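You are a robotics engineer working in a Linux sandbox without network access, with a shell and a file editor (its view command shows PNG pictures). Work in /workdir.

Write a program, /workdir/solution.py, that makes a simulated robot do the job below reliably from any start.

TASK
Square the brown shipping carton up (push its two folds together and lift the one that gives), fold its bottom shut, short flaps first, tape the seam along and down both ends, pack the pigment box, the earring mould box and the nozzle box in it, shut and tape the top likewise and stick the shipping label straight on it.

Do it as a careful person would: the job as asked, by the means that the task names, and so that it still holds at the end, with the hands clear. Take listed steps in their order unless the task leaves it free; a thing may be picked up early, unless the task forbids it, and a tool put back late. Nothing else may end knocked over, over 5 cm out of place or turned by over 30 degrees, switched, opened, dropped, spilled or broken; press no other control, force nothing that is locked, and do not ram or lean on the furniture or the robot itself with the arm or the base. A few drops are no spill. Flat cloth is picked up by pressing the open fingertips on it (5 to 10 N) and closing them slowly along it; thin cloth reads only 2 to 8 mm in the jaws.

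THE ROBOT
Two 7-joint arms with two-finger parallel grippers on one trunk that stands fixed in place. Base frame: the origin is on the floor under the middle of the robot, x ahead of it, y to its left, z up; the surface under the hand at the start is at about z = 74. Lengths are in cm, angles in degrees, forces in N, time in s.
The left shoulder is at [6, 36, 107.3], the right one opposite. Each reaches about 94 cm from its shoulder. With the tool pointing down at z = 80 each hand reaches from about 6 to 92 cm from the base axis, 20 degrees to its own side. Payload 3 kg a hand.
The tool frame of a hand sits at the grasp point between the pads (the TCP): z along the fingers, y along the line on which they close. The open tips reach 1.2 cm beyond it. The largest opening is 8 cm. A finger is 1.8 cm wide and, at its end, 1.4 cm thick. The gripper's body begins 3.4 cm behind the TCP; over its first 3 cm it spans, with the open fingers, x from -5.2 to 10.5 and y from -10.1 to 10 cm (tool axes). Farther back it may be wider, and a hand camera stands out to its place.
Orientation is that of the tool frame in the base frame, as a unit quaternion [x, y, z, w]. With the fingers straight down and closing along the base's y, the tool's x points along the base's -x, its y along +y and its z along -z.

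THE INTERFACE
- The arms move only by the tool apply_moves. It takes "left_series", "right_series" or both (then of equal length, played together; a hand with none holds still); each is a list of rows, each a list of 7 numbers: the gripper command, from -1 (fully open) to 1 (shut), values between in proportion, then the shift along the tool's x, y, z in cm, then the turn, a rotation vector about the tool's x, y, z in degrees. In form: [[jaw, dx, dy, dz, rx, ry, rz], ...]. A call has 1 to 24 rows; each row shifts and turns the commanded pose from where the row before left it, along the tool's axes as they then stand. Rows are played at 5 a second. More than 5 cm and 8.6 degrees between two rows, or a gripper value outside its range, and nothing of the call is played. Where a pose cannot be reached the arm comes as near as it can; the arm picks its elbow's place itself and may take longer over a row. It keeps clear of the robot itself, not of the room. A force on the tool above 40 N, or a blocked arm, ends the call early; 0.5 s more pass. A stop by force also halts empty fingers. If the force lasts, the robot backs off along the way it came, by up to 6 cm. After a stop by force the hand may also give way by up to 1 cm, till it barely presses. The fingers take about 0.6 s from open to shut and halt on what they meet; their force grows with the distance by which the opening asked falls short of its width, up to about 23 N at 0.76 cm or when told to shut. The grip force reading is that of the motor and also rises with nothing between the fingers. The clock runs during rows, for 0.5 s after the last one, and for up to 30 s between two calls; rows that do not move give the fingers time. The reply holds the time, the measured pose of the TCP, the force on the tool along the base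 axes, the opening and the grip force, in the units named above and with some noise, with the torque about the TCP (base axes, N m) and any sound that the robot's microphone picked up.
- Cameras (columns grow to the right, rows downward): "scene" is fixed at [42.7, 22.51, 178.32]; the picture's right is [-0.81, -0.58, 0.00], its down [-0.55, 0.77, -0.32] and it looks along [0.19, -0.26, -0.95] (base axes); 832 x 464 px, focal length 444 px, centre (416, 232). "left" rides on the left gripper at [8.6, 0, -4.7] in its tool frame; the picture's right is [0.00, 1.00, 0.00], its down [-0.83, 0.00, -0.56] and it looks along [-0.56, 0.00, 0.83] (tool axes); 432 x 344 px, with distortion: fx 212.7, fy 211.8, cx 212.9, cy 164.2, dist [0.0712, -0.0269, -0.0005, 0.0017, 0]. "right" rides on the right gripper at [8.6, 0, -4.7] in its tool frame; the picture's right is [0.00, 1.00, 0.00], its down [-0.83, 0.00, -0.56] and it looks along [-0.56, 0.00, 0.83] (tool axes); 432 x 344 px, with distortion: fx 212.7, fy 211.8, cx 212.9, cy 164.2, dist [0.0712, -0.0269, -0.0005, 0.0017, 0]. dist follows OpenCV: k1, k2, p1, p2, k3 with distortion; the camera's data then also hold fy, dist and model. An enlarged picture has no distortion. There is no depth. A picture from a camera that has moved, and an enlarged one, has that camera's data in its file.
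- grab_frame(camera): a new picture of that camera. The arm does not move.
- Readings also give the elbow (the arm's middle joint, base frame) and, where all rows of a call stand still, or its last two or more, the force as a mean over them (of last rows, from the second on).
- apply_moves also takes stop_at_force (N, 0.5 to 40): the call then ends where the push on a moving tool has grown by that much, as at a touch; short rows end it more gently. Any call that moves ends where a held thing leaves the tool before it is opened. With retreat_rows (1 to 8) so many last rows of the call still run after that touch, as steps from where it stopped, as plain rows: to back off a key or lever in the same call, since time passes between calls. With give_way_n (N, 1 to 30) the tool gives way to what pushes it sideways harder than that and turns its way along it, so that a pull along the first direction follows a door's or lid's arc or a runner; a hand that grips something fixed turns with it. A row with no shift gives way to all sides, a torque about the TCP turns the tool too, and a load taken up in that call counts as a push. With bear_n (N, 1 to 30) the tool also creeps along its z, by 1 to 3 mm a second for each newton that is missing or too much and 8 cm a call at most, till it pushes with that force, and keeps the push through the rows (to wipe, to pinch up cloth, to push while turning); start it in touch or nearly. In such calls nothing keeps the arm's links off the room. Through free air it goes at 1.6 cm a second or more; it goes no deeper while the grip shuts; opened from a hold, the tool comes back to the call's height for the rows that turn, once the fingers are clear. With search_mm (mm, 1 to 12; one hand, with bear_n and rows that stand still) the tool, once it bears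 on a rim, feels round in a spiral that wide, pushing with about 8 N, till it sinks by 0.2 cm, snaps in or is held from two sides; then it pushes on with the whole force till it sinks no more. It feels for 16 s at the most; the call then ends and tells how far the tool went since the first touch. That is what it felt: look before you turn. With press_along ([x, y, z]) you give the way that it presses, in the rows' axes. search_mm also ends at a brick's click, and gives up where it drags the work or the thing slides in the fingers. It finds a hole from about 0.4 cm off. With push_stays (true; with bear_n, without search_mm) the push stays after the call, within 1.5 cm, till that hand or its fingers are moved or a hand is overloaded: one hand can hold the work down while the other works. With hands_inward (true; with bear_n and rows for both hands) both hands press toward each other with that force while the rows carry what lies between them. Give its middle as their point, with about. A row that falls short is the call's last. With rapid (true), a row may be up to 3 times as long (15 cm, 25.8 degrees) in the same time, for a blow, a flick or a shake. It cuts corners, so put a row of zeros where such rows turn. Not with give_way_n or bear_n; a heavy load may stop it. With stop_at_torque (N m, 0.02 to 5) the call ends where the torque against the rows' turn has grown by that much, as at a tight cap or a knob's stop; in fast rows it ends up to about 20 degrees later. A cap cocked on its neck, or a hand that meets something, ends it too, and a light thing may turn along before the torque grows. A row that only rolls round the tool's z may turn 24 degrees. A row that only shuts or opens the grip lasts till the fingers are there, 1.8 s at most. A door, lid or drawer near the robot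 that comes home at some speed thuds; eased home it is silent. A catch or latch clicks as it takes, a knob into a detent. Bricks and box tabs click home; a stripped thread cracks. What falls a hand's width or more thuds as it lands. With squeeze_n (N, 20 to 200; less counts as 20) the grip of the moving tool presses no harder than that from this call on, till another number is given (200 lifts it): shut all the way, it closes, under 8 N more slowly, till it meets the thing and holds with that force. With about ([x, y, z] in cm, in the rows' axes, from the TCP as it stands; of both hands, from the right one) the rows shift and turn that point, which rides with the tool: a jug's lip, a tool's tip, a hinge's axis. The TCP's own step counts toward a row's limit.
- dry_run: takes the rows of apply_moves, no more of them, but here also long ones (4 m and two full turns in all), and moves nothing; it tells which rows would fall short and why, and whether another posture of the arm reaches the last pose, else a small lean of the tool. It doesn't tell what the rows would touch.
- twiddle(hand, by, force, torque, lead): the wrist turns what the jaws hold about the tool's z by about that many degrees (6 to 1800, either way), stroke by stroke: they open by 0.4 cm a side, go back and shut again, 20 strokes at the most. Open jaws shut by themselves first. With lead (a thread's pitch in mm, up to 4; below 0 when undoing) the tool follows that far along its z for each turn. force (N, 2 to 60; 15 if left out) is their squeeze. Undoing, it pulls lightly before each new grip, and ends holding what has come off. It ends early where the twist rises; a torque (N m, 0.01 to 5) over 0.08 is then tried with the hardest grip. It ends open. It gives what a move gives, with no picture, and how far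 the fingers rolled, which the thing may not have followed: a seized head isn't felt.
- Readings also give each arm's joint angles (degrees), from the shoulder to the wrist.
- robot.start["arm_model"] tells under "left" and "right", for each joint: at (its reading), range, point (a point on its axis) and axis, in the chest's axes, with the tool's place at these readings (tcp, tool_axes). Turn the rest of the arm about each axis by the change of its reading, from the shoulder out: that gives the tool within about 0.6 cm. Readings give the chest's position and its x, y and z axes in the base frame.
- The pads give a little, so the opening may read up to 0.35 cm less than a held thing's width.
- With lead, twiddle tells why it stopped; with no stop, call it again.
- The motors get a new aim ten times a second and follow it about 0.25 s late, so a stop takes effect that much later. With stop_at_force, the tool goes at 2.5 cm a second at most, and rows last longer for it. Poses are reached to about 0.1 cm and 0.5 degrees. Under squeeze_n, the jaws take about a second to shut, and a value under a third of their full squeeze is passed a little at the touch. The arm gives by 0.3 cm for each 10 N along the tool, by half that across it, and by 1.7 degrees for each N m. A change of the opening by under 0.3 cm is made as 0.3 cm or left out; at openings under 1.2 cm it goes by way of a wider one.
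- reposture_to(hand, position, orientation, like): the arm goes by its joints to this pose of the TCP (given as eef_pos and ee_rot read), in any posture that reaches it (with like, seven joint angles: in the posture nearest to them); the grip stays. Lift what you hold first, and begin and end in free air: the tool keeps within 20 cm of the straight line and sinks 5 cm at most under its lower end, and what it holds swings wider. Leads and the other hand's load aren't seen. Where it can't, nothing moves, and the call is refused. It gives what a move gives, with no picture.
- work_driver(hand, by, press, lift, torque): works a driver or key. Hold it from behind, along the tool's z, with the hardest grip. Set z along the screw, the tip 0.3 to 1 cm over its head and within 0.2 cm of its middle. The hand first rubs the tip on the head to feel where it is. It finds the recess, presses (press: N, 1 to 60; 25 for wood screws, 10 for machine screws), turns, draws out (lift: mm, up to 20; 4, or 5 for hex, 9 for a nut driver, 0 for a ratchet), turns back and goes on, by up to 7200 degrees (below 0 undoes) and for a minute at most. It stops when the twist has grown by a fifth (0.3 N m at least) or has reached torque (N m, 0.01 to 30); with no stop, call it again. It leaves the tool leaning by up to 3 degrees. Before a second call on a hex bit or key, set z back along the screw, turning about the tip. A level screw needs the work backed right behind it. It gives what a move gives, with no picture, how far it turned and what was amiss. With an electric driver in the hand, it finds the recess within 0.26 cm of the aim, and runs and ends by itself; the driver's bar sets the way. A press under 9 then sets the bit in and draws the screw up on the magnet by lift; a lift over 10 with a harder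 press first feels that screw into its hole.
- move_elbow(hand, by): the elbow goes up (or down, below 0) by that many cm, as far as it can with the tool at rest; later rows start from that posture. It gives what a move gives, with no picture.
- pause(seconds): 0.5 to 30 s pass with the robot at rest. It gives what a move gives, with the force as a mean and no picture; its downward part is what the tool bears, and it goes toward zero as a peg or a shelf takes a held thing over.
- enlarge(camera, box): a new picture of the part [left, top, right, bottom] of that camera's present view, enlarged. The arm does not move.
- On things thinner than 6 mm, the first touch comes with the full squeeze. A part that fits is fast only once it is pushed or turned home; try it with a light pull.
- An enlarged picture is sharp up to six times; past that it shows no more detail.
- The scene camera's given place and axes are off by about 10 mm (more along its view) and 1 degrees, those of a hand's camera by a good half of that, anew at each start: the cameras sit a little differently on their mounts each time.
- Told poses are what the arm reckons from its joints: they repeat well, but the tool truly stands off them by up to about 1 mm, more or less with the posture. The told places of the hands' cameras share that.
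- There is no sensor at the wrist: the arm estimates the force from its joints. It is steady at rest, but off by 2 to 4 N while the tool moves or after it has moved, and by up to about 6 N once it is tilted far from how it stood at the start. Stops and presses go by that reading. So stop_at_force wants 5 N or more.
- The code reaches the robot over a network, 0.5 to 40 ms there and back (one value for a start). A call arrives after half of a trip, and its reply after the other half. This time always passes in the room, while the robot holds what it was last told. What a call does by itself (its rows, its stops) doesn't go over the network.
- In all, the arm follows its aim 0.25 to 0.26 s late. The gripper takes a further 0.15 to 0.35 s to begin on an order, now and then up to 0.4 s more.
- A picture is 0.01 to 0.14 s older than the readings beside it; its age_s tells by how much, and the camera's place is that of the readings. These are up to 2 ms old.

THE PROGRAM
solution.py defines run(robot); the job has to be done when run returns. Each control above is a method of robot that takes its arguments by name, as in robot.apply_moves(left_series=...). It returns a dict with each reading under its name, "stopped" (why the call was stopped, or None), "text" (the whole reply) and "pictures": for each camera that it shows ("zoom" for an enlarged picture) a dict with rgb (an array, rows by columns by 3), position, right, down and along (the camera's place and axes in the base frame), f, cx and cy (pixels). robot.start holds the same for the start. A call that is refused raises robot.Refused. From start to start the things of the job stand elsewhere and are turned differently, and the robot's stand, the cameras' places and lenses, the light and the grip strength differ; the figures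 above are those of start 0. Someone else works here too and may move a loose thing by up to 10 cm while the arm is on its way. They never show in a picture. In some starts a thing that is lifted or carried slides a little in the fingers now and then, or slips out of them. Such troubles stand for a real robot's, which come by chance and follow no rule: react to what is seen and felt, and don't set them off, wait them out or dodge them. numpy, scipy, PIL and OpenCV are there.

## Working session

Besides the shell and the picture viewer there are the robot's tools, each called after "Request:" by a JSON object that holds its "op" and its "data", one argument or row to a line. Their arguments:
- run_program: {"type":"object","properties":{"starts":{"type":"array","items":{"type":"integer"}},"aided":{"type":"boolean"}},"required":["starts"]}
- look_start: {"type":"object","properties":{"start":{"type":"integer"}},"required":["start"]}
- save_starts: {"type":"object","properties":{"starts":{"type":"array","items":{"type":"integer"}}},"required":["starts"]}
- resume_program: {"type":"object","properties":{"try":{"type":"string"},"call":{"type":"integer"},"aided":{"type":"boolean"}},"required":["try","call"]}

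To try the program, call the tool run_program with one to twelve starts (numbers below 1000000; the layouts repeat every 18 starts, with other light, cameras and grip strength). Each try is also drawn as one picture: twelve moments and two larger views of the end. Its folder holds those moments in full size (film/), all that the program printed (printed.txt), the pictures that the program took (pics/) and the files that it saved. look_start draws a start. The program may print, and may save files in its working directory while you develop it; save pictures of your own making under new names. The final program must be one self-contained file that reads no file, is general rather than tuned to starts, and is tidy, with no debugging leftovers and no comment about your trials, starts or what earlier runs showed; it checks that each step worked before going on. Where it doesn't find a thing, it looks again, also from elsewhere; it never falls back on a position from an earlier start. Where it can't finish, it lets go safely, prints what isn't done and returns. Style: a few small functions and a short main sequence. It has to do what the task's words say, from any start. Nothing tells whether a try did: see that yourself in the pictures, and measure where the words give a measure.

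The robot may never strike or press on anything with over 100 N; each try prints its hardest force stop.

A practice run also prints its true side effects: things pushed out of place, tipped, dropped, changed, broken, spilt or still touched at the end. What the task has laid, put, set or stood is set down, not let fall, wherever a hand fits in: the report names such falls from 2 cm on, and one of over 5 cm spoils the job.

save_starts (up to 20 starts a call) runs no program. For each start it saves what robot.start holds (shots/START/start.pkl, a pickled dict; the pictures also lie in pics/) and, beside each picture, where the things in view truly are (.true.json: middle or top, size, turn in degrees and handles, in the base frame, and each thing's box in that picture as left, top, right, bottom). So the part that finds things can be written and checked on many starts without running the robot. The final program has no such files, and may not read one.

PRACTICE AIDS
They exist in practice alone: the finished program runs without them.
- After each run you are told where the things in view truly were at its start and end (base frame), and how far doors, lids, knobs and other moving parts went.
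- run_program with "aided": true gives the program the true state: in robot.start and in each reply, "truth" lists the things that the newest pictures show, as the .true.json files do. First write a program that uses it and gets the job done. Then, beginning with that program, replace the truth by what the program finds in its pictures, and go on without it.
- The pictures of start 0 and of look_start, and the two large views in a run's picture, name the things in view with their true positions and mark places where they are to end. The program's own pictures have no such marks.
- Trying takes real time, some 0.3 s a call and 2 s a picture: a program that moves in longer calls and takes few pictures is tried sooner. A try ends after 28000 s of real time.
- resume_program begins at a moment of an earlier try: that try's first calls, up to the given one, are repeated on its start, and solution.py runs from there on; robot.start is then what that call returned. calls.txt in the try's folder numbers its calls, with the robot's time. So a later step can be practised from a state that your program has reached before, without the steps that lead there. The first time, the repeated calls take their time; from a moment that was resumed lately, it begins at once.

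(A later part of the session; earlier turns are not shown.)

```bash
cd /workdir; cat src/60_tape.py src/70_pack.py src/90_main.py
```

```text
# ------------------------------------------------------------------------------------ taping

def gun_grip(slip=np.zeros(6)):
    """The gun's pose in the tool frame, once it has slipped by this shift and turn."""
    axes = leaning(-X, 17.6).T @ turned(slip[3:])
    return Pose(axes @ (slip[:3] - HANDLE), axes, 0)


def holding(grip, point, place, axes):
    """The hand's pose that brings this point of the gun to the place, with the gun along these axes."""
    tool = axes @ grip.axes.T
    return Pose(place - axes @ point - tool @ grip.at, tool, 0)


def roller_at(carton, grip, ahead, up, tilt):
    """The roller over the seam, measured from the middle of the top, with the gun's nose tilted from straight down."""
    far, left, _ = carton.axes
    nose = sin(tilt) * far - cos(tilt) * Z
    place = rim(carton) + ahead * far + (CARD / 2 + up) * Z
    return holding(grip, ROLLER, place, np.column_stack([nose, np.cross(nose, left), -left]))


def over_gun(gun, grip, up):
    return holding(grip, np.zeros(3), gun.at + up * Z, gun.axes.T)


def take_gun(bench):
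    arms, gun = bench.arms, bench.gun
    bench.find(gun)
    arms.reposture('right', raised('right', over_gun(gun, gun_grip(), 14)), TAPING)
    arms.travel(right=over_gun(gun, gun_grip(), 14)._replace(gap=4.5))
    bench.confirm(gun, 'right')
    bench.gun_home = gun.place.copy() if bench.gun_home is None else bench.gun_home
    arms.move(right=over_gun(gun, gun_grip(), 3)._replace(gap=4.5))
    arms.move(1, 1, right=over_gun(gun, gun_grip(), 0)._replace(gap=4.5))
    require(arms.grip('right', 0, squeeze_n=200) > 1.2, 'the gun is not in the fingers')


def lay_gun_down(bench, grip):
    arms, gun = bench.arms, bench.gun
    gun.place = bench.gun_home.copy()
    arms.move(2, right=shifted(arms.aim['right'], 8 * Z))
    bench.park('left')
    arms.move(right=[over_gun(gun, grip, 32), over_gun(gun, grip, 2)])
    arms.move(0.5, 2, right=over_gun(gun, grip, 0))
    arms.grip('right', 4.5)


def measure_grip(bench):
    """How the gun really sits in the right hand, from two views of its handle."""
    hand, views = bench.arms.pose('right'), []

    def beside(turn):
        return viewpoint(hand.at + 2 * Z, heading(bench.carton.place[2] + turn), 29, 18)
    first = choose(range(75, 116, 5), lambda turn: spare_reach('left', beside(turn)))
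    for turn in (first, first + 40):
        bench.arms.move(hold=2, left=beside(turn))
        views.append(bench.view('left', bench.gun, ['left']))

    def shapes(slip, view):
        grip = gun_grip(slip)
        return [view.project(hand.at + (grip.at + gun_handle(-4.05) @ grip.axes.T) @ hand.axes.T)]
    slip, quality = fit(views, 'red', shapes, np.zeros(6), [1, 0.02, 0.15, 0.1, 0.5, 0.1])
    require(quality > 0.5, 'the gun is not seen in the hand')
    return gun_grip(slip)


def lay_tape(bench, grip):
    """Roll the tape up the far wall, along the seam and down the near wall, and tear it off.

    The arm and the fingers give where the roller presses, so their readings tell where the card really is.
    """
    arms, carton = bench.arms, bench.carton

    def top(ahead, aside, up):
        return rim(carton) + np.array([ahead, aside, CARD / 2 + up]) @ carton.axes

    def roll(step, *stations):
        arms.move(step, 2, right=[roller_at(carton, grip, *station) for station in stations])
        hand = arms.pose('right')
        return carton.axes @ (hand.at + hand.axes @ (grip.at + grip.axes @ ROLLER) - top(0, 0, 0))

    def on_seam(aside, up):
        return touching(top(-5.2, aside, up), leaning(heading(carton.place[2] + 135), 15), 7.2)

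    def on_edge(aside, up):
        return touching(top(0, aside, up), leaning(carton.axes[1], 30), 5.2, TIP + 0.9 * X)
    arms.move(left=on_seam(12, 14))
    bench.confirm(carton, 'left', 'scene')
    roll(3, (13.5, -3.8, 10))
    arms.settle('right')
    arms.move(left=[on_seam(3, 8.5), on_seam(0, 6.5)])
    arms.move(0.7, 2, left=on_seam(0, -0.7))
    carton.place[4:] = 90
    require(bench.look(carton, 'left', 'scene', within=2, turns=(-4, 0, 4)), 'the seam is out of sight')
    arms.sounds.clear()
    carton.place[:2] += (roll(0.5, (13.5, -3.8, 10), (10.7, -3.8, 10))[0] - 11.4) * carton.axes[0, :2]
    roll(0.5, (10.7, -3.8, 10), (10.7, -1, 10))
    require('rip' in arms.sounds, 'the tape did not take')
    height = roll(0.5, *[(10.2 + 0.5 * cos(angle), sin(angle) - 0.2, 10) for angle in (0, 30, 60, 90)], (6, 0.8, 10))[2]
    grip = shifted(grip, (height - 1.2) * grip.axes[:, 0])
    arms.move(1, left=shifted(arms.aim['left'], 1.7 * Z))
    arms.move(left=[shifted(on_seam(8, 6), -3 * carton.axes[0]), on_edge(14, 6), on_edge(6.5, 3)])
    arms.move(0.7, 2, left=on_edge(6.5, -0.8))
    roll(1, (-9.7, 0.8, 10))
    roll(1, (-9.7, 0.8, 54))
    height = roll(0.3, (-10.5, 0.9, 54), (-11.6, 0.7, 54), (-12.3, 0, 54), (-12.4, -1.5, 54))[2]
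    require(height < -1.2, 'the roller is caught on the rim')
    heard, gap = len(arms.sounds), arms.pose('right').gap
    for wall in np.arange(-11, -9.4, 0.25):
        roll(0.3, (wall, -1.5, 54))
        if arms.pose('right').gap > gap + 0.045:
            break
    roll(0.4, (wall, -3, 54))
    require('snap' not in arms.sounds, 'the tape tore too soon')
    for tilt in range(54, 29, -4):
        if arms.sounds[-1] != 'snap':
            roll(0.4, (wall, -4.6, tilt))
    require('snap' in arms.sounds, 'the tape did not tear off')
    roll(1.5, (-13.5, -4.6, 38), (-16, 0, 30))
    require('rip' in arms.sounds[heard:], 'no tape ran down the near wall')


def tape_seam(bench):
    arms, carton, grip = bench.arms, bench.carton, gun_grip()
    turn_to(bench, facing(carton.at))
    take_gun(bench)
    try:
        arms.rise('right')
        arms.move(3, right=roller_at(carton, grip, 14, 8, 10))
        for joints in np.linspace(arms.readings['right_joint angles'], TAPING, 4)[1:]:
            arms.reposture('right', roller_at(carton, grip, 14, 8, 10), joints.tolist())
        grip = measure_grip(bench)
        lay_tape(bench, grip)
    finally:
        with contextlib.suppress(Trouble):
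            require(arms.pose('right').gap > 1.2, 'the gun has dropped')
            lay_gun_down(bench, grip)
    require(min(bench.watch(left=89, right=89, far=89, near=89)[:2]) > 65, 'the tape does not hold the flaps')


def put_gun_back(bench):
    """See that the gun lies where it was taken from."""
    def at_home():
        bench.find(bench.gun)
        return np.all(abs(bench.gun.place - bench.gun_home) < [2.5, 2.5, 15])
    if not at_home():
        take_gun(bench)
        lay_gun_down(bench, gun_grip())
        require(at_home(), 'the gun is not in its place')
    bench.gun_home = None


# ---------------------------------------------------------------------- packing and labelling

def grasps(box):
    """Ways (hand, pose) to take the box by one end; leaning over that end lets the other one hang low."""
    length, width, height = np.ptp(box.parts()[0], axis=0)
    for hand, side in itertools.product(HANDS[::-1], (box.axes[0], -box.axes[0])):
        toward_shoulder = unit(np.cross(Z, SHOULDER[hand] - box.at))
        for axes in [leaning(side, lean) for lean in (0, 15, 25)] + [turned(lean * toward_shoulder) @ leaning(side) for lean in (10, 20, 30)]:
            point = box.at + (length / 2 - 1.6) * side + (height - 0.65 - width / 2 * abs(axes[2, 1])) * Z
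            yield hand, touching(point, axes, width + 2.2)


def in_hand(box, grasp):
    return (box.solids()[0] - grasp.at) @ grasp.axes


def plan_pick(bench, box, floor, spots=()):
    """Where the carton should stand for the box to be taken (here or on one of the spots), and the best grasp."""
    carton, things, options = bench.carton, bench.obstacles(), []
    for spot in sorted([carton.at, *spots], key=lambda spot: np.linalg.norm(spot - carton.at)):
        place = np.r_[spot[:2], min(carton.place[2], bearing(spot - SHOULDER['right']) + 12), carton.place[3:]]
        cloud = bench.obstacles(*carton.solids(place), but=box)
        free = things.query(np.linspace(carton.at, spot, 5)[1:] + 2 * Z)[0].min() - 12 if any(spot - carton.at) else np.inf
        for hand, grasp in grasps(box):
            reach = min(spare_reach(arm, Pose(spot + ahead * carton.axes[0] + 15 * Z, leaning(X), 4))
                        for arm, ahead in ((hand, 4), ('right', -11))) - 1
            room = margin(cloud, **{hand: [shifted(grasp, up * Z) for up in (0, 4, 8, 16)]})
            twist = (attitude(hand, grasp)[1] - 25) / 5
            sinks = DEEPEST + 0.35 - floor - in_hand(box, grasp)[:, 2].mean() - box.parts()[0][:, 2].mean()
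            options.append((max(np.ceil(sinks - 0.1), 2), min(free, reach, room, twist), place[:3], hand, grasp))
    return choose(sorted(options, key=lambda option: option[0]), lambda option: option[1], 0.7)[2:]


def take_box(bench, box, floor):
    """Move the carton out of the way if need be and grip the box; gives the hand and the box's corners in it."""
    arms = bench.arms
    bench.look(box, 'scene')
    spots = [bench.first_middle + [dx, dy, 0] for dx in (-3, 1) for dy in range(-20, 21, 5)]
    bring(bench, plan_pick(bench, box, floor, spots)[0])
    hand, grasp = plan_pick(bench, box, floor)[1:]
    bench.park(*set(HANDS) - {hand})
    arms.travel(**{hand: shifted(grasp, 11 * Z)})
    bench.confirm(box, hand)
    grasp = min((pose for _, pose in grasps(box)), key=lambda pose: np.linalg.norm(pose.axes - grasp.axes))
    arms.move(**{hand: [shifted(grasp, 8 * Z), shifted(grasp, 2 * Z)]})
    arms.move(1, 1, **{hand: grasp})
    require(arms.grip(hand, 0, squeeze_n=20) > 2, f'the {box.name} is not in the fingers')
    return hand, in_hand(box, grasp)


def lower_into(bench, hand, corners, end, floor):
    """Set the held box, whose corners are given in the tool frame, down against one end of the carton."""
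    arms, carton = bench.arms, bench.carton
    ahead, low = min(LONG / 2 + corners[:, 0].min(), 3.8), max(DEEPEST, floor + corners[:, 2].max())

    def inside(short, up):
        return Pose(carton.at + end * (ahead - short) * carton.axes[0] + up * Z, leaning(-end * carton.axes[0]), 0)
    arms.travel(**{hand: inside(1, 30)})
    bench.look(carton, *CAMERAS)
    require(arms.pose(hand).gap > 2, 'the box has slipped out')
    arms.move(3, **{hand: [inside(1, 26), inside(1, 11)]})
    arms.move(0.7, 2, **{hand: [inside(0, 9), inside(0, low)]})
    arms.grip(hand, arms.pose(hand).gap + 1.2)
    arms.move(2, 1, **{hand: [inside(0.5, 24)._replace(gap=arms.aim[hand].gap)]})


def seen_inside(bench, box, camera):
    view, carton = bench.view(camera, box), bench.carton
    floor = carton.at + np.mgrid[-9:10, -6:7, 4:5].T[0] @ carton.axes
    return np.nansum(view.sample(box.colour, view.project(floor))) > 8


def pack(bench, name, end, floor):
    """Put the box at the near (-1) or far (1) end of the carton, on something that high."""
    box = next(box for box in bench.boxes if box.name == name)
    bench.park(*HANDS)
    if not seen_inside(bench, box, 'scene'):
        hand, corners = take_box(bench, box, floor)
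        lower_into(bench, hand, corners, end, floor)
        require(seen_inside(bench, box, hand), f'the {name} is not seen in the carton')
    bench.watch()
    bench.boxes.remove(box)


def label_hand(tip, toward, pitch, gap, swing, roll=0):
    """The jaws on both faces of a label that points that way and down, with the wrist swung aside."""
    axes = frame(cos(pitch) * toward - sin(pitch) * Z, np.cross(Z, toward))
    return touching(tip - 0.6 * abs(sin(swing)) * axes[:, 2], axes @ turned(swing * Y) @ turned(roll * Z), gap)


def bend_left_wrist(arms, pose):
    """Go to a pose in free air with the wrist bent sideways, so that the tool can lie flat."""
    arms.reposture('left', pose, [15, 10, 15, 120, -65 * np.sign(left_bend(pose)), 50, -20])


def label_spot(carton, way, ahead, up):
    """A point over the left flap, from the middle of the label, which is laid away from the robot (1) or toward it."""
    return rim(carton) + np.array([way * (ahead - 2.5), 3.5, CARD / 2 + up]) @ carton.axes


def take_label(bench):
    """Pinch the end that overhangs the feeder and peel the label off, in a grip in which it can be laid, too."""
    arms, carton, cloud = bench.arms, bench.carton, bench.obstacles(but=bench.feeder)
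    turn_to(bench, min(carton.place[2], 18))
    bench.find(bench.feeder)
    label = Thing('label', 'white', cuboid(*LABEL, 7.55, 7.45), bench.feeder.place - 4 * bench.feeder.axes[0])

    def at(ahead, up, gap, *grip):
        return label_hand(label.at + (ahead - 3.4) * label.axes[0] + (7.5 + up) * Z, label.axes[0], 50, gap, *grip)

    def room(option):
        way, swing = option
        taking, laying = at(0, 0, 3, swing), label_hand(label_spot(carton, way, -3, 2), way * carton.axes[0], 50, 0, swing)
        distance = np.linalg.norm(wrist_of(taking) - SHOULDER['left'])
        return min(distance - 32, (abs(left_bend(taking)) - 35) / 5, margin(cloud, left=[taking, laying]) - 1)
    way, swing = choose([(1, 0), (1, -15), (1, 15), (1, -30), (1, 30), (-1, 55)], room)
    grip = swing, 0 if left_bend(at(0, 0, 3, swing)) > 0 else 180
    bend_left_wrist(arms, at(10, 25, 3.2, *grip))
    arms.move(hold=1, left=at(1, 12, 3.2, *grip))
    require(bench.look(label, 'left', within=3), 'the label is not seen on the feeder')
    arms.move(2, left=[at(-2, 4, 3.2, *grip), at(-2, 0.4, 3.2, *grip)])
    arms.move(0.6, 2, left=[at(0.3, 0.2, 3.2, *grip), at(0.6, 1.2, 2, *grip)])
    arms.grip('left', 0, squeeze_n=200)
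    arms.move(0.5, left=[at(0.3, 3, 0, *grip), at(1, 6, 0, *grip), at(3, 14, 0, *grip)])
    arms.move(left=at(4, 18, 0, *grip))
    arms.reposture('left', bench.parked('left')._replace(gap=0), UPRIGHT)
    require(not bench.look(label, 'scene', within=1), 'the label stayed on the feeder')
    bench.label_grip, bench.waiting_gap['left'] = (way, grip), 0


def stick_label(bench):
    """Lay the label along the left flap; the right hand holds it while the left lets go, and dabs it down."""
    arms, carton, (way, grip) = bench.arms, bench.carton, bench.label_grip

    def giver(ahead, up, pitch, gap=0):
        return label_hand(label_spot(carton, way, ahead, up), way * carton.axes[0], pitch, gap, *grip)

    def presser(ahead, up, back=0):
        axes = leaning(heading(carton.place[2] - 90 + 55 * way), 28)
        return touching(label_spot(carton, way, ahead, up), axes, 8, TIP + [0.9, 4.7 * way, back])
    bench.watch()
    arms.move(right=viewpoint(rim(carton), -carton.axes[1], 45, 40))
    bend_left_wrist(arms, giver(-1.6, 22, 35))
    arms.move(hold=1, left=giver(-1.6, 8, 35))
    bench.confirm(carton, 'right', 'scene')
    arms.move(0.6, 2, left=[giver(-1.6, 5.7, 35), giver(-2.4, 4.2, 40), giver(-2.9, 2.7, 45), giver(-3.2, 1.7, 50)])
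    arms.move(right=[shifted(presser(4, 0, 12), -10 * carton.axes[1]), presser(4, 0, 6), presser(4, 0, 2)])
    arms.move(0.5, 2, right=presser(4, -0.6))
    arms.grip('left', 1.3)
    bench.waiting_gap['left'] = 8
    arms.move(0.5, left=[giver(-5, 2.1, 50, 1.3), giver(-8, 4.2, 50, 1.3)])
    arms.move(left=[shifted(giver(-8, up, 50, 1.3), aside * carton.axes[1]) for aside, up in ((14, 7), (20, 16))])
    arms.move(0.6, right=[presser(ahead, up) for ahead in np.linspace(4, -4, 7) for up in (0.8, -0.5, -0.5, 0.8)])


def check_label(bench):
    carton, (way, _) = bench.carton, bench.label_grip
    bench.watch()
    label = Thing('label', 'white', cuboid(*LABEL, 10.55, 10.45), [*label_spot(carton, way, 0, 0)[:2], carton.place[2]])
    require(bench.look(label, *CAMERAS, within=4), 'the label is not seen on the carton')
    require(abs(label.place[2] - carton.place[2]) < 6, 'the label is not straight')


# ----------------------------------------------------------------------------------- the job

def let_go(bench):
    """Back off, open the fingers and take the hands away."""
    arms = bench.arms
    arms.settle(*HANDS)
    for action in (lambda: arms.move(1, **{hand: shifted(pose, -2 * pose.axes[:, 2]) for hand, pose in arms.aim.items()}),
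                   lambda: bench.park(*HANDS)):
        try:
            action()
        except Exception as trouble:
            print('While backing off:', trouble)


def attempt(bench, title, step, *arguments):
    for number in range(TRIES):
        try:
            if number and step is not survey:
                bench.watch()
            step(bench, *arguments)
            return True
        except Exception as trouble:
            print(f'Trying to {title}: {trouble}')
            let_go(bench)
    return False


def shutting(end):
    return [(f'open the long {end} flaps out', spread_long_flaps)] * (end == 'bottom') + [
        (f'fold the far {end} flap', fold_short_flap, 'far'), (f'fold the near {end} flap', fold_short_flap, 'near'),
        (f'fold the long {end} flaps', fold_long_flaps), (f'tape the {end}', tape_seam),
        ('put the tape gun back', put_gun_back)]


STEPS = [('find the things', survey), ('square the carton up', square_up), ('stand it up', stand_on_top_flaps),
         ('turn it lengthwise', bring_to_work_place), *shutting('bottom'), ('turn it over', turn_over),
         ('open the long top flaps out', spread_long_flaps), ('pack the pigment box', pack, 'pigment box', -1, 0.8),
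         ('pack the earring mould box', pack, 'earring mould box', 1, 0.8), ('pack the nozzle box', pack, 'nozzle box', -1, 4.3),
         ('bring the carton back', bring_to_work_place), *shutting('top'),
         ('take the label', take_label), ('stick the label on', stick_label), ('see it sit straight', check_label)]


def run(robot):
    bench = Bench(robot)
    undone = list(itertools.dropwhile(lambda step: attempt(bench, *step), STEPS))
    bench.waiting_gap['left'] = 8
    let_go(bench)
    print('Not done: ' + ', '.join(step[0] for step in undone) if undone else 'Done.')
```

```bash
cd /workdir; cat dev/hook.py; cat dev/s2.py; cat dev/ghost.py; cat dev/from.sh; cat dev/sum.py
```

```text
# ---- dev hooks
import pickle, os, time, traceback
np.set_printoptions(precision=2, suppress=True, linewidth=220)
DEV = dict(truth={}, n=0, calls=0, stop=None, first=0, state=None, tries=2)
_print = print
def log(*a): _print(*a, file=open('log.txt', 'a'))
def print(*a): _print(*a); log(*a)
class Spy:
    def __init__(self, r): self._r = r; DEV['calls'] = (DEV['state'] or {}).get('call', 0); self.start = r.start; self.Refused = r.Refused
    def __getattr__(self, name):
        f = getattr(self._r, name)
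        def call(**k):
            r = f(**k); DEV['calls'] += 1
            for t in r.get('truth', []): DEV['truth'][t['name'].replace('brown shipping ', '')] = t
            if name in ('apply_moves', 'reposture_to'):
                import inspect
                where = [f'{x.function}:{x.lineno}' for x in inspect.stack(0)[1:6] if x.function not in ('play', 'move', '<genexpr>', 'call', 'roll')][0]
                F = ' '.join(f"{h[0]}{np.round(r[h + '_ft_force']).astype(int)}" for h in HANDS if np.linalg.norm(r[h + '_ft_force']) > 4.5)
                odd = [l[:230] for l in r['text'].split('\n') if 'heard' in l or 'reach' in l or 'stopped' in l.lower() or 'held back' in l]
                big = max(np.linalg.norm(r[h + '_ft_force']) for h in HANDS) > 27
                if 'lay_tape' in where or 'gun' in where or 'measure' in where or 'tape_seam' in where: F = F if big else ''
                if F or odd and odd != ['heard: rip'] and odd != ['heard: rip, rip']: log('   .', DEV['calls'], where, F, *odd)
                _print(DEV['calls'], where, *[' '.join('%d' % x for x in r[h + '_joint angles']) + ' |' for h in HANDS], file=open('joints.txt', 'a'))
                if DEV.get('grip') is not None and 'lay_tape' in where:
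                    p = Rotation.from_quat(r['right_ee_rot']).as_matrix(); g = DEV['grip']; c = DEV['bench'].carton; w = np.array(r['right_eef_pos']) + p @ (g.at + g.axes @ ROLLER) - rim(c) - .18 * Z
                    log('     roller', DEV['calls'], c.axes @ w, 'F', np.round(c.axes @ r['right_ft_force'], 1), 'T%.2f' % (c.axes[1] @ r['right_wrist_torque']), 'g%.2f' % r['right_finger_gap'], *re.findall('heard: (.*)', r['text']))
            return r
        return call
def overlay(view, solids):
    im = np.clip(view.rgb * 150, 0, 255).astype(np.uint8); im[~view.known] //= 2
    d = [view.project(s) for s in solids]; w, n = outline(d)
    for p in w @ np.vstack(d):
        if abs(p).max() < 5000: cv2.circle(im, tuple(np.int32(np.round(p))), 0, (0, 0, 255), -1)
    if im.shape[1] > 500:
        c = np.clip(np.vstack(d).mean(0), [216, 172], [616, 292]).astype(int); im = im[c[1] - 172:c[1] + 172, c[0] - 216:c[0] + 216]
    return im[..., ::-1]
_fit = fit
def fit(views, colour, shapes, start, spread):
    v, q = _fit(views, colour, shapes, start, spread); DEV.setdefault('q', []).append(q); return v, q
def true_place(thing):
    T = DEV['truth']
    if thing.name == 'carton':
        c = T.get('carton')
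        if not c: return None
        if thing.parts is lying_carton: return np.array([*c['centre'][:2], c['yaw']])
        n = heading(c['yaw'] + 90); p = np.array(c['centre'])
        return min((np.array([*(p + sg * 7.18 * n)[:2], c['yaw']]) for sg in (1, -1)), key=lambda a: np.linalg.norm(a[:2] - thing.place[:2]))
    t = T.get({'tape gun': 'red tape gun', 'label': 'shipping label'}.get(thing.name, thing.name))
    return t and np.array([*t['centre'][:2], t['yaw']])
_locate = locate
def locate(thing, views, **k):
    DEV['q'] = []; ok = _locate(thing, views, **k); DEV['n'] += 1; t = true_place(thing)
    e = '' if t is None else np.r_[thing.place[:2] - t[:2], (thing.place[2] - t[2] + 45) % 90 - 45]
    ang = ' '.join(f"{''.join(w[0] for w in n.split()[1:]).upper()}={x['now']:.0f}" for n, x in sorted(DEV['truth'].items()) if 'now' in x and n.startswith('carton') and abs(x['now']) > 3 and abs(x['now'] - 90) > 2.5) if thing.name == 'carton' else ''
< truncated lines 113-140 >
...'first']); bench.carton.parts = globals()[st['model']]
    bench.label_grip = st.get('label'); bench.waiting_gap['left'] = 0 if bench.label_grip else 8; bench.whites = {k: np.array(v) for k, v in st.get('whites', {}).items()}
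    bench.gun_home = None if st.get('home') is None else np.array(st['home'])
    bench.boxes = [b for b in bench.boxes if b.name in st['places']]
    for t in (bench.carton, bench.gun, bench.feeder, *bench.boxes): t.place = np.array(st['places'][t.name])
def run(robot):
    import json
    bench = Bench(Spy(robot))
    DEV['bench'] = bench
    if DEV['state']: load(bench, DEV['state'])
    for i, (title, step, *args) in list(enumerate(STEPS))[DEV['first']:DEV['stop']]:
        log('==', i, title, 'call', DEV['calls'], 't %.0f' % bench.arms.readings['time_s'])
        if i: json.dump(dict(dump(bench), call=DEV['calls']), open('state%02d.json' % i, 'w'))
        if not attempt(bench, title, step, *args): print('FAILED', title); break
    else:
        json.dump(dict(dump(bench), call=DEV['calls']), open('state%02d.json' % (i + 1), 'w')); print('FINISHED', DEV['calls'])
    if DEV['stop'] is None: let_go(bench)
"""label steps for a layout at several carton places"""
import sys, glob, numpy as np, ghost
from multiprocessing import Pool
def job(a):
    k, place, subs = a
    def patch(ns):
        src = ''.join(open(f).read() for f in sorted(glob.glob('/workdir/src/[5-7]*.py')))
        for old, new in subs:
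            assert old in src, old; src = src.replace(old, new)
        exec(compile(src, 'solution', 'exec'), ns); ns['swivel'] = lambda *a: None
    def custom(ns, b, f):
        b.find(b.gun); b.find(b.feeder); b.boxes = []; b.first_middle = np.array([*place[:2], 74.])
        b.carton.parts, b.carton.place = ns['carton_on_bottom'], np.array([*place, 90, 90, 90, 90, 90], float); b.carton.name = 'label'; f.things = None
        ns['take_label'](b); f.notes = {}; f.HANDS = 3; ns['stick_label'](b)
        best = {}
        for (i, w, kk), (v, m) in f.notes.items():
            if kk not in best or v < best[kk][0]: best[kk] = v, w.split(':')[0][:4] + w.split(':')[1], m
        return f'{k} {place} {b.label_grip} ' + '; '.join(f'{kk} {v:.1f} @{w} {m}'.strip() for kk, (v, w, m) in sorted(best.items()))
    return ghost.one(k, patch=patch, custom=custom)
def go(jobs):
    with Pool(2) as p:
        for t in p.imap(job, jobs): print(t[:170], flush=True)
if __name__ == '__main__':
    go([(k, (59, -16, 18), ()) for k in range(18)] + [(1, (x, y, w), ()) for x, y in ((45, -16), (50, -16), (45, -10)) for w in (5, 18, 30)])
"""kinematic stand-in for the whole program: python3 ghost.py [layouts]; vision is stubbed with the expected places"""
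import sys, glob, pickle, inspect, numpy as np, os
from scipy.spatial.transform import Rotation as Rot
from scipy.spatial import cKDTree
from kin import ARM
from layouts import truth
import arms2
np.set_printoptions(precision=1, suppress=True, linewidth=200)
def grid(lo, hi, d=1.1): return np.stack(np.meshgrid(*[np.linspace(a, b, max(2, int((b - a) / d) + 1)) for a, b in zip(lo, hi)]), -1).reshape(-1, 3)
def shell(lo, hi):
    g = grid(lo, hi); return g[(np.isclose(g, lo) | np.isclose(g, hi)).any(1)]
BODY = np.vstack([shell((-2.3, -10.1, -10.5), (2.3, 10.1, -3.4)), shell((-5.2, -1.8, -8.1), (-2.9, 1.8, -4.7)), shell((7.2, -1.8, -8.7), (10.8, 1.8, -5.1)), shell((2, -1.5, -10), (7.2, 1.5, -8))] +
                 [np.array([[4.6 * np.cos(a), 4.6 * np.sin(a), z] for a in np.arange(0, 6.28, .3)]) for z in np.arange(-26, -10, 1.3)])
FING = grid((-.9, 0, -3.4), (.9, 1.5, 1.2), .9)
def body(p, R, gap): return p + np.vstack([BODY, FING + [0, gap / 2, 0], -(FING + [0, gap / 2, 0]) * [1, 1, -1]]) @ R.T
def links(h, q):
    pts = ARM[h].fk(q)[2]
    return np.vstack([np.linspace(pts[1], pts[3], 6), np.linspace(pts[3], pts[5], 10)]), np.array([7] * 6 + [6.5] * 3 + [5.5] * 7)
class Fake:
    class Refused(Exception): pass
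    LINKS, HANDS = 3, 1.8
    def __init__(s, k):
        st = pickle.load(open(f'/workdir/shots/{k}/start.pkl', 'rb'))
        s.q = {h: np.array(st[h + '_joint angles']) for h in ARM}; s.aim = {h: ARM[h].fk(s.q[h])[:2] for h in ARM}; s.at = dict(s.aim); s.jaw = {h: -1 for h in ARM}
        s.text = ''; s.start = dict(st, **s.reply()); s.notes = {}; s.step = 0; s.calls = 0; s.things = None; s.rows = 0
    def reply(s):
        r = dict(text=s.text + '\nheard: rip', stopped=None, time_s=0, pictures={}); s.text = ''
        for h in ARM:
            p, R = s.at[h]; r.update({h + '_eef_pos': p, h + '_ee_rot': Rot.from_matrix(R).as_quat(), h + '_ft_force': np.zeros(3), h + '_finger_gap': max(2.2, 4 * (1 - s.jaw[h])), h + '_joint angles': s.q[h], h + '_elbow': ARM[h].fk(s.q[h])[2][3]})
        return r
    def note(s, kind, value, more=''):
        key = (s.step, s.where, kind)
        if key not in s.notes or value < s.notes[key][0]: s.notes[key] = value, more
    def check(s, moved):
        B = {h: body(*s.at[h], 4 * (1 - s.jaw[h])) for h in ARM}; L = {h: links(h, s.q[h]) for h in ARM}
        if np.linalg.norm(s.at['left'][0] - s.at['right'][0]) < 65:
            d = cKDTree(B['left']).query(B['right'], distance_upper_bound=4)[0].min()
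            if d < s.HANDS: s.note('HANDS', d)
            d, n = arms2.gap(s.q['left'], s.q['right'])
            if d < s.LINKS: s.note('links', d, n)
        for h in moved:
            m = np.minimum(s.q[h] - ARM[h].lim[:, 0], ARM[h].lim[:, 1] - s.q[h])
            if s.LINKS > 5 and not s.retiring: s.note('j6' + h[0], round(s.q[h][5]), s.q[h].round().astype(int)[[0, 1, 2, 4]].tolist() if s.q[h][5] < 25 else '')
            if m.min() < 3 and not s.retiring: s.note(f'limit {h[0]}{m.argmin() + 1}', m.min())
            d = min((np.linalg.norm(B[h][:, :2] - [0, 0], axis=1) - 12).min(), (np.linalg.norm(L[h][0][:, :2] - [0, 0], axis=1) - 12 - L[h][1]).min())
            if h == 'left' and L[h][0][:, 1].max() > 56: s.note('wall', 64 - L[h][0][:, 1].max())
            if h == 'right' and s.where.startswith(('lay_tape', 'tape_seam', 'lay_gun')) and s.jaw[h] > .9:
                g = s.grip; P = s.at[h][0] + (g.at + np.array([[-15.2, -1.77, 2.9], [-11, -1.77, 2.9]]) @ g.axes.T) @ s.at[h][1].T; P = np.vstack([P, s.at[h][0] + s.at[h][1] @ [9, 0, -7]])
                d = np.linalg.norm(P[:, :2] - [6, -36], axis=1).min()
                if d < 18: s.note('shoulder', d)
            d = (L[h][0][:, 2] - L[h][1]).min() - 74
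            if d < 6: s.note('low ' + h[0], d)
            if d < 26 and s.things:
                c = s.bench.carton; key = c.place.tobytes()
                if getattr(s, 'ckey', None) != key: s.ckey, s.ctree = key, s.cloud(c.solids())
                C, r, n = arms2.spheres(h, s.q[h]); d = s.ctree.query(C)[0] - r
                if d.min() < 1: s.note(h[0] + 'arm~carton', d.min(), n[d.argmin()])
            if B[h][:, 2].min() < 102 and s.things:
                for name, tree in s.things():
                    d = tree.query(B[h], distance_upper_bound=2)[0].min()
                    if d < 0.9: s.note(f'{h[0]}~{name}', d)
    def here(s):
        f = sys._getframe(2); s.retiring = False
        while f.f_code.co_name in ('play', 'move', '<genexpr>', 'roll', 'rise', 'travel', 'retire', 'reposture', 'grip', 'stand_back', 'park'): 
            s.retiring |= f.f_code.co_name == 'retire'; f = f.f_back
        s.where = f'{f.f_code.co_name}:{f.f_lineno}' + ('' if f.f_code.co_name != 'watch' else f'<{f.f_back.f_code.co_name}'); s.calls += 1
    def apply_moves(s, left_series=None, right_series=None, **kw):
        ser = {h: v for h, v in (('left', left_series), ('right', right_series)) if v is not None}; s.here()
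        for i in range(len(next(iter(ser.values())))):
            moved = []; s.rows += 1
            for h, rows in ser.items():
                r = rows[i]; p, R = s.aim[h]; s.jaw[h] = r[0]
                if not (np.linalg.norm(r[1:4]) < 5.01 and np.linalg.norm(r[4:]) < 8.61): raise s.Refused(str(r))
                if np.abs(r[1:]).max() < 1e-6: continue
                s.aim[h] = s.at[h] = p + R @ r[1:4], R @ Rot.from_rotvec(r[4:], degrees=True).as_matrix(); moved.append(h)
                s.q[h], e = ARM[h].ik(*s.aim[h], s.q[h], iters=25)
                if e > 0.012 and s.retiring:
                    s.aim[h] = s.at[h] = ARM[h].fk(s.q[h])[:2]; s.text += f'{h} hand out of reach: row {i + 1}'
                elif e > 0.012: s.note('SHORT ' + h[0], -30 * e, s.q[h].round().astype(int))
            if moved: s.check(moved)
            if s.text: break
        return s.reply()
    def reposture_to(s, hand, position, orientation, like=None):
        s.here(); s.aim[hand] = s.at[hand] = np.array(position), Rot.from_quat(orientation).as_matrix(); rng = np.random.default_rng(0); best = []
        for k in range(12):
            q, e = ARM[hand].ik(*s.aim[hand], np.array(like) + rng.normal(size=7) * 12 * k, iters=80, centre=0.01); best.append((e > 0.003, np.linalg.norm(q - like), q, e))
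            if e < 0.003 and (k == 0 or k > 5): break
        bad, _, q, e = min(best, key=lambda b: b[:2])
        if bad: s.note('REFUSED ' + hand[0], -30 * e)
        if np.abs(q - like)[:6].max() > 90: s.note('odd ' + hand[0], 0, q.round().astype(int))
        if s.where.startswith('tape_seam'):
            P = np.array([(lambda p, R: p + R @ (s.grip.at + s.grip.axes @ [14.15, -5.05, 2.9]))(*ARM[hand].fk(x)[:2]) for x in np.linspace(s.q[hand], q, 11)]); d = P - P[0]
            d[:, 2].min() < -1.5 and s.note('swing', d[:, 2].min())
        s.q[hand] = q; s.check([hand]); return s.reply()
    def pause(s, seconds): return s.reply()
def one(k, T=None, last=99, patch=None, custom=None):
    ns = {}; exec(compile(''.join(open(f).read() for f in sorted(glob.glob('/workdir/src/[0-9]*.py'))), 'solution', 'exec'), ns); f = Fake(k % 18); T = T or truth(k)
    b = ns['Bench'](f); seen = set(); info = []
    if 'label feeder' not in T:
        l = T['shipping label']; T['label feeder'] = dict(centre=np.array(l['centre']) + 3.6 * ns['heading'](l['yaw'] + 90), yaw=l['yaw'])
    def locate(thing, views, expected=None, within=0, **kw):
        if expected is not None: thing.place = expected.copy()
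        elif thing.name not in seen and thing.name != 'label':
            t = T[{'tape gun': 'red tape gun'}.get(thing.name, thing.name)]; thing.place[:3] = *t['centre'][:2], t['yaw'] + 90 * (thing.name == 'label feeder'); seen.add(thing.name)
        return within != 1
    def require(ok, why):
        if not ok and 'could not get' in why: raise ns['Trouble'](why)
        if not ok and 'tape' not in why and 'roller' not in why: f.note('REQUIRE ' + why, 0)
    ns['Bench'].view = lambda *a: None
    ns.update(locate=locate, require=require, search=lambda t, v, g, *a: g, mount_errors=lambda *a: b.errors, seen_inside=lambda b, box, cam: cam != 'scene', fit=lambda v, c, s, start, sp: (start, 1))
    if patch: patch(ns)
    cache = {}
    def things():
        out = []
        for t in (b.gun, b.feeder, *b.boxes):
            if t.name not in seen or (t is b.gun and 'tape' in title) or t.name in title or (t is b.feeder and 'take the label' in title): continue
            if t.name not in cache:
                S = t.solids() + ([b.gun.at + p @ b.gun.axes for p in (ns['disc'](3.7, 0.9, 5.4, 0, 5.6), ns['block']((8, -6.4, 0), (15.4, -1, 5.8)))] if t is b.gun else [])
                if t is b.feeder: S = [t.at + ns['block']((-4.8, -5.9, 0), (5.25, 5.9, 7.5)) @ t.axes, t.at + ns['block']((-8.7, -3, 7.4), (0, 3, 7.5)) @ t.axes]
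                cache[t.name] = ns['point_cloud'](S)
            out.append((t.name[:4], cache[t.name]))
        return out
    f.bench = b; f.cloud = ns['point_cloud']; f.things = things; f.grip = ns['gun_grip']()
    title = ''
    if custom: return custom(ns, b, f)
    for f.step, (title, step, *args) in enumerate(ns['STEPS'][:last]):
        step(b, *args); p = b.carton.place[:3].round().astype(int).tolist()
        if not info or info[-1][1] != p: info.append((f.step, p))
    out = [f'== {k} calls {f.calls} rows {f.rows} ' + ' '.join(f'{i}:{p}' for i, p in info).replace(', ', ',')]; by = {}
    for (i, where, kind), (v, more) in f.notes.items(): by.setdefault((i, where), []).append(f'{kind} {v:.1f} {more}'.strip())
    return '\n'.join(out + [f'   {i} {where}: ' + '; '.join(x) for (i, where), x in by.items()])
if __name__ == '__main__':
    from multiprocessing import Pool
    for text in Pool(2).imap(one, [int(a) for a in sys.argv[1:]] or range(18)): print(text, flush=True)
#!/bin/bash
# from.sh RUN STEP [extra python]: dev build that resumes at that step
f=$(ls -d /workdir/runs/$1* | head -1)/state$(printf %02d $2).json
/workdir/src/mk.sh "TRIES=4; DEV.update(first=$2, state=$(sed s/null/None/g $f)); $3"; echo "resume $(basename $(dirname $f)) call $(python3 -c "import json;print(json.load(open('$f'))['call'])")"
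"""sum.py RUNPREFIX... : the notable lines of the logs"""
import sys, glob, re
for pre in sys.argv[1:]:
  for f in sorted(glob.glob(f'/workdir/runs/{pre}*/log.txt')):
    print('#####', f.split('/')[-2]); head = ''; places = []
    for l in open(f):
        l = l.rstrip(); show = False
        if l.startswith('=='): head = l; continue
        if l.startswith('     roller'): continue
        m = re.match(r'  L\d+ (.*?) q([\d.]+) (\[.*?\]) err (\[.*?\])?', l)
        if m:
            e = [float(x) for x in m[4][1:-1].split()] if m[4] else [0, 0, 0]
            show = (float(m[2]) < 0.6 and not (m[1] == 'label' and float(m[2]) < .3)) or (max(map(abs, e[:2])) > (1.2 if 'label f' in l else 0.6) or abs(e[2]) > 3.5) and not re.match(r'  L[12] ', l) and float(m[2]) > .3
            if m[1] == 'carton':
                p = [int(x) for x in m[3][1:-1].split()][:3]
                if not places or max(abs(a - b) for a, b in zip(p, places[-1][1])) > 3: places.append((head.split()[1], p))
        elif ' grip q' in l:
            a, b = [[float(x) for x in t.split()] for t in re.findall(r'\[(.*?)\]', l)] + [[0, 0, 0]] * ('true [' not in l); show = max(abs(x - y) for x, y in zip(a, b)) > .5 or float(re.search(r'q([\d.]+)', l)[1]) < .6
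        elif l.startswith('   .'):
            F = [sum(float(x) ** 2 for x in t.split()) ** .5 for t in re.findall(r'[lr]\[(.*?)\]', l)]
            show = max(F, default=0) > 19 or 'stopped' in l or 'thud' in l or 'held back' in l or ('reach' in l and 'travel:' not in l) or 'crack' in l
        elif l.startswith('  inside'): show = 2 < float(l.split()[-1]) < 16
        else: show = True
        if show:
            if head and head != globals().get('shown'): print(head); shown = head
            print(re.sub(r' out of reach, approached as far as the arm can: row \d+|\(1 is at the shoulder\)|\(the readings are from after the stop\)|; the commanded.*', '', l)[:210])
    print('carton', ' '.join(f'{s}:{p}' for s, p in places).replace(', ', ','))
```

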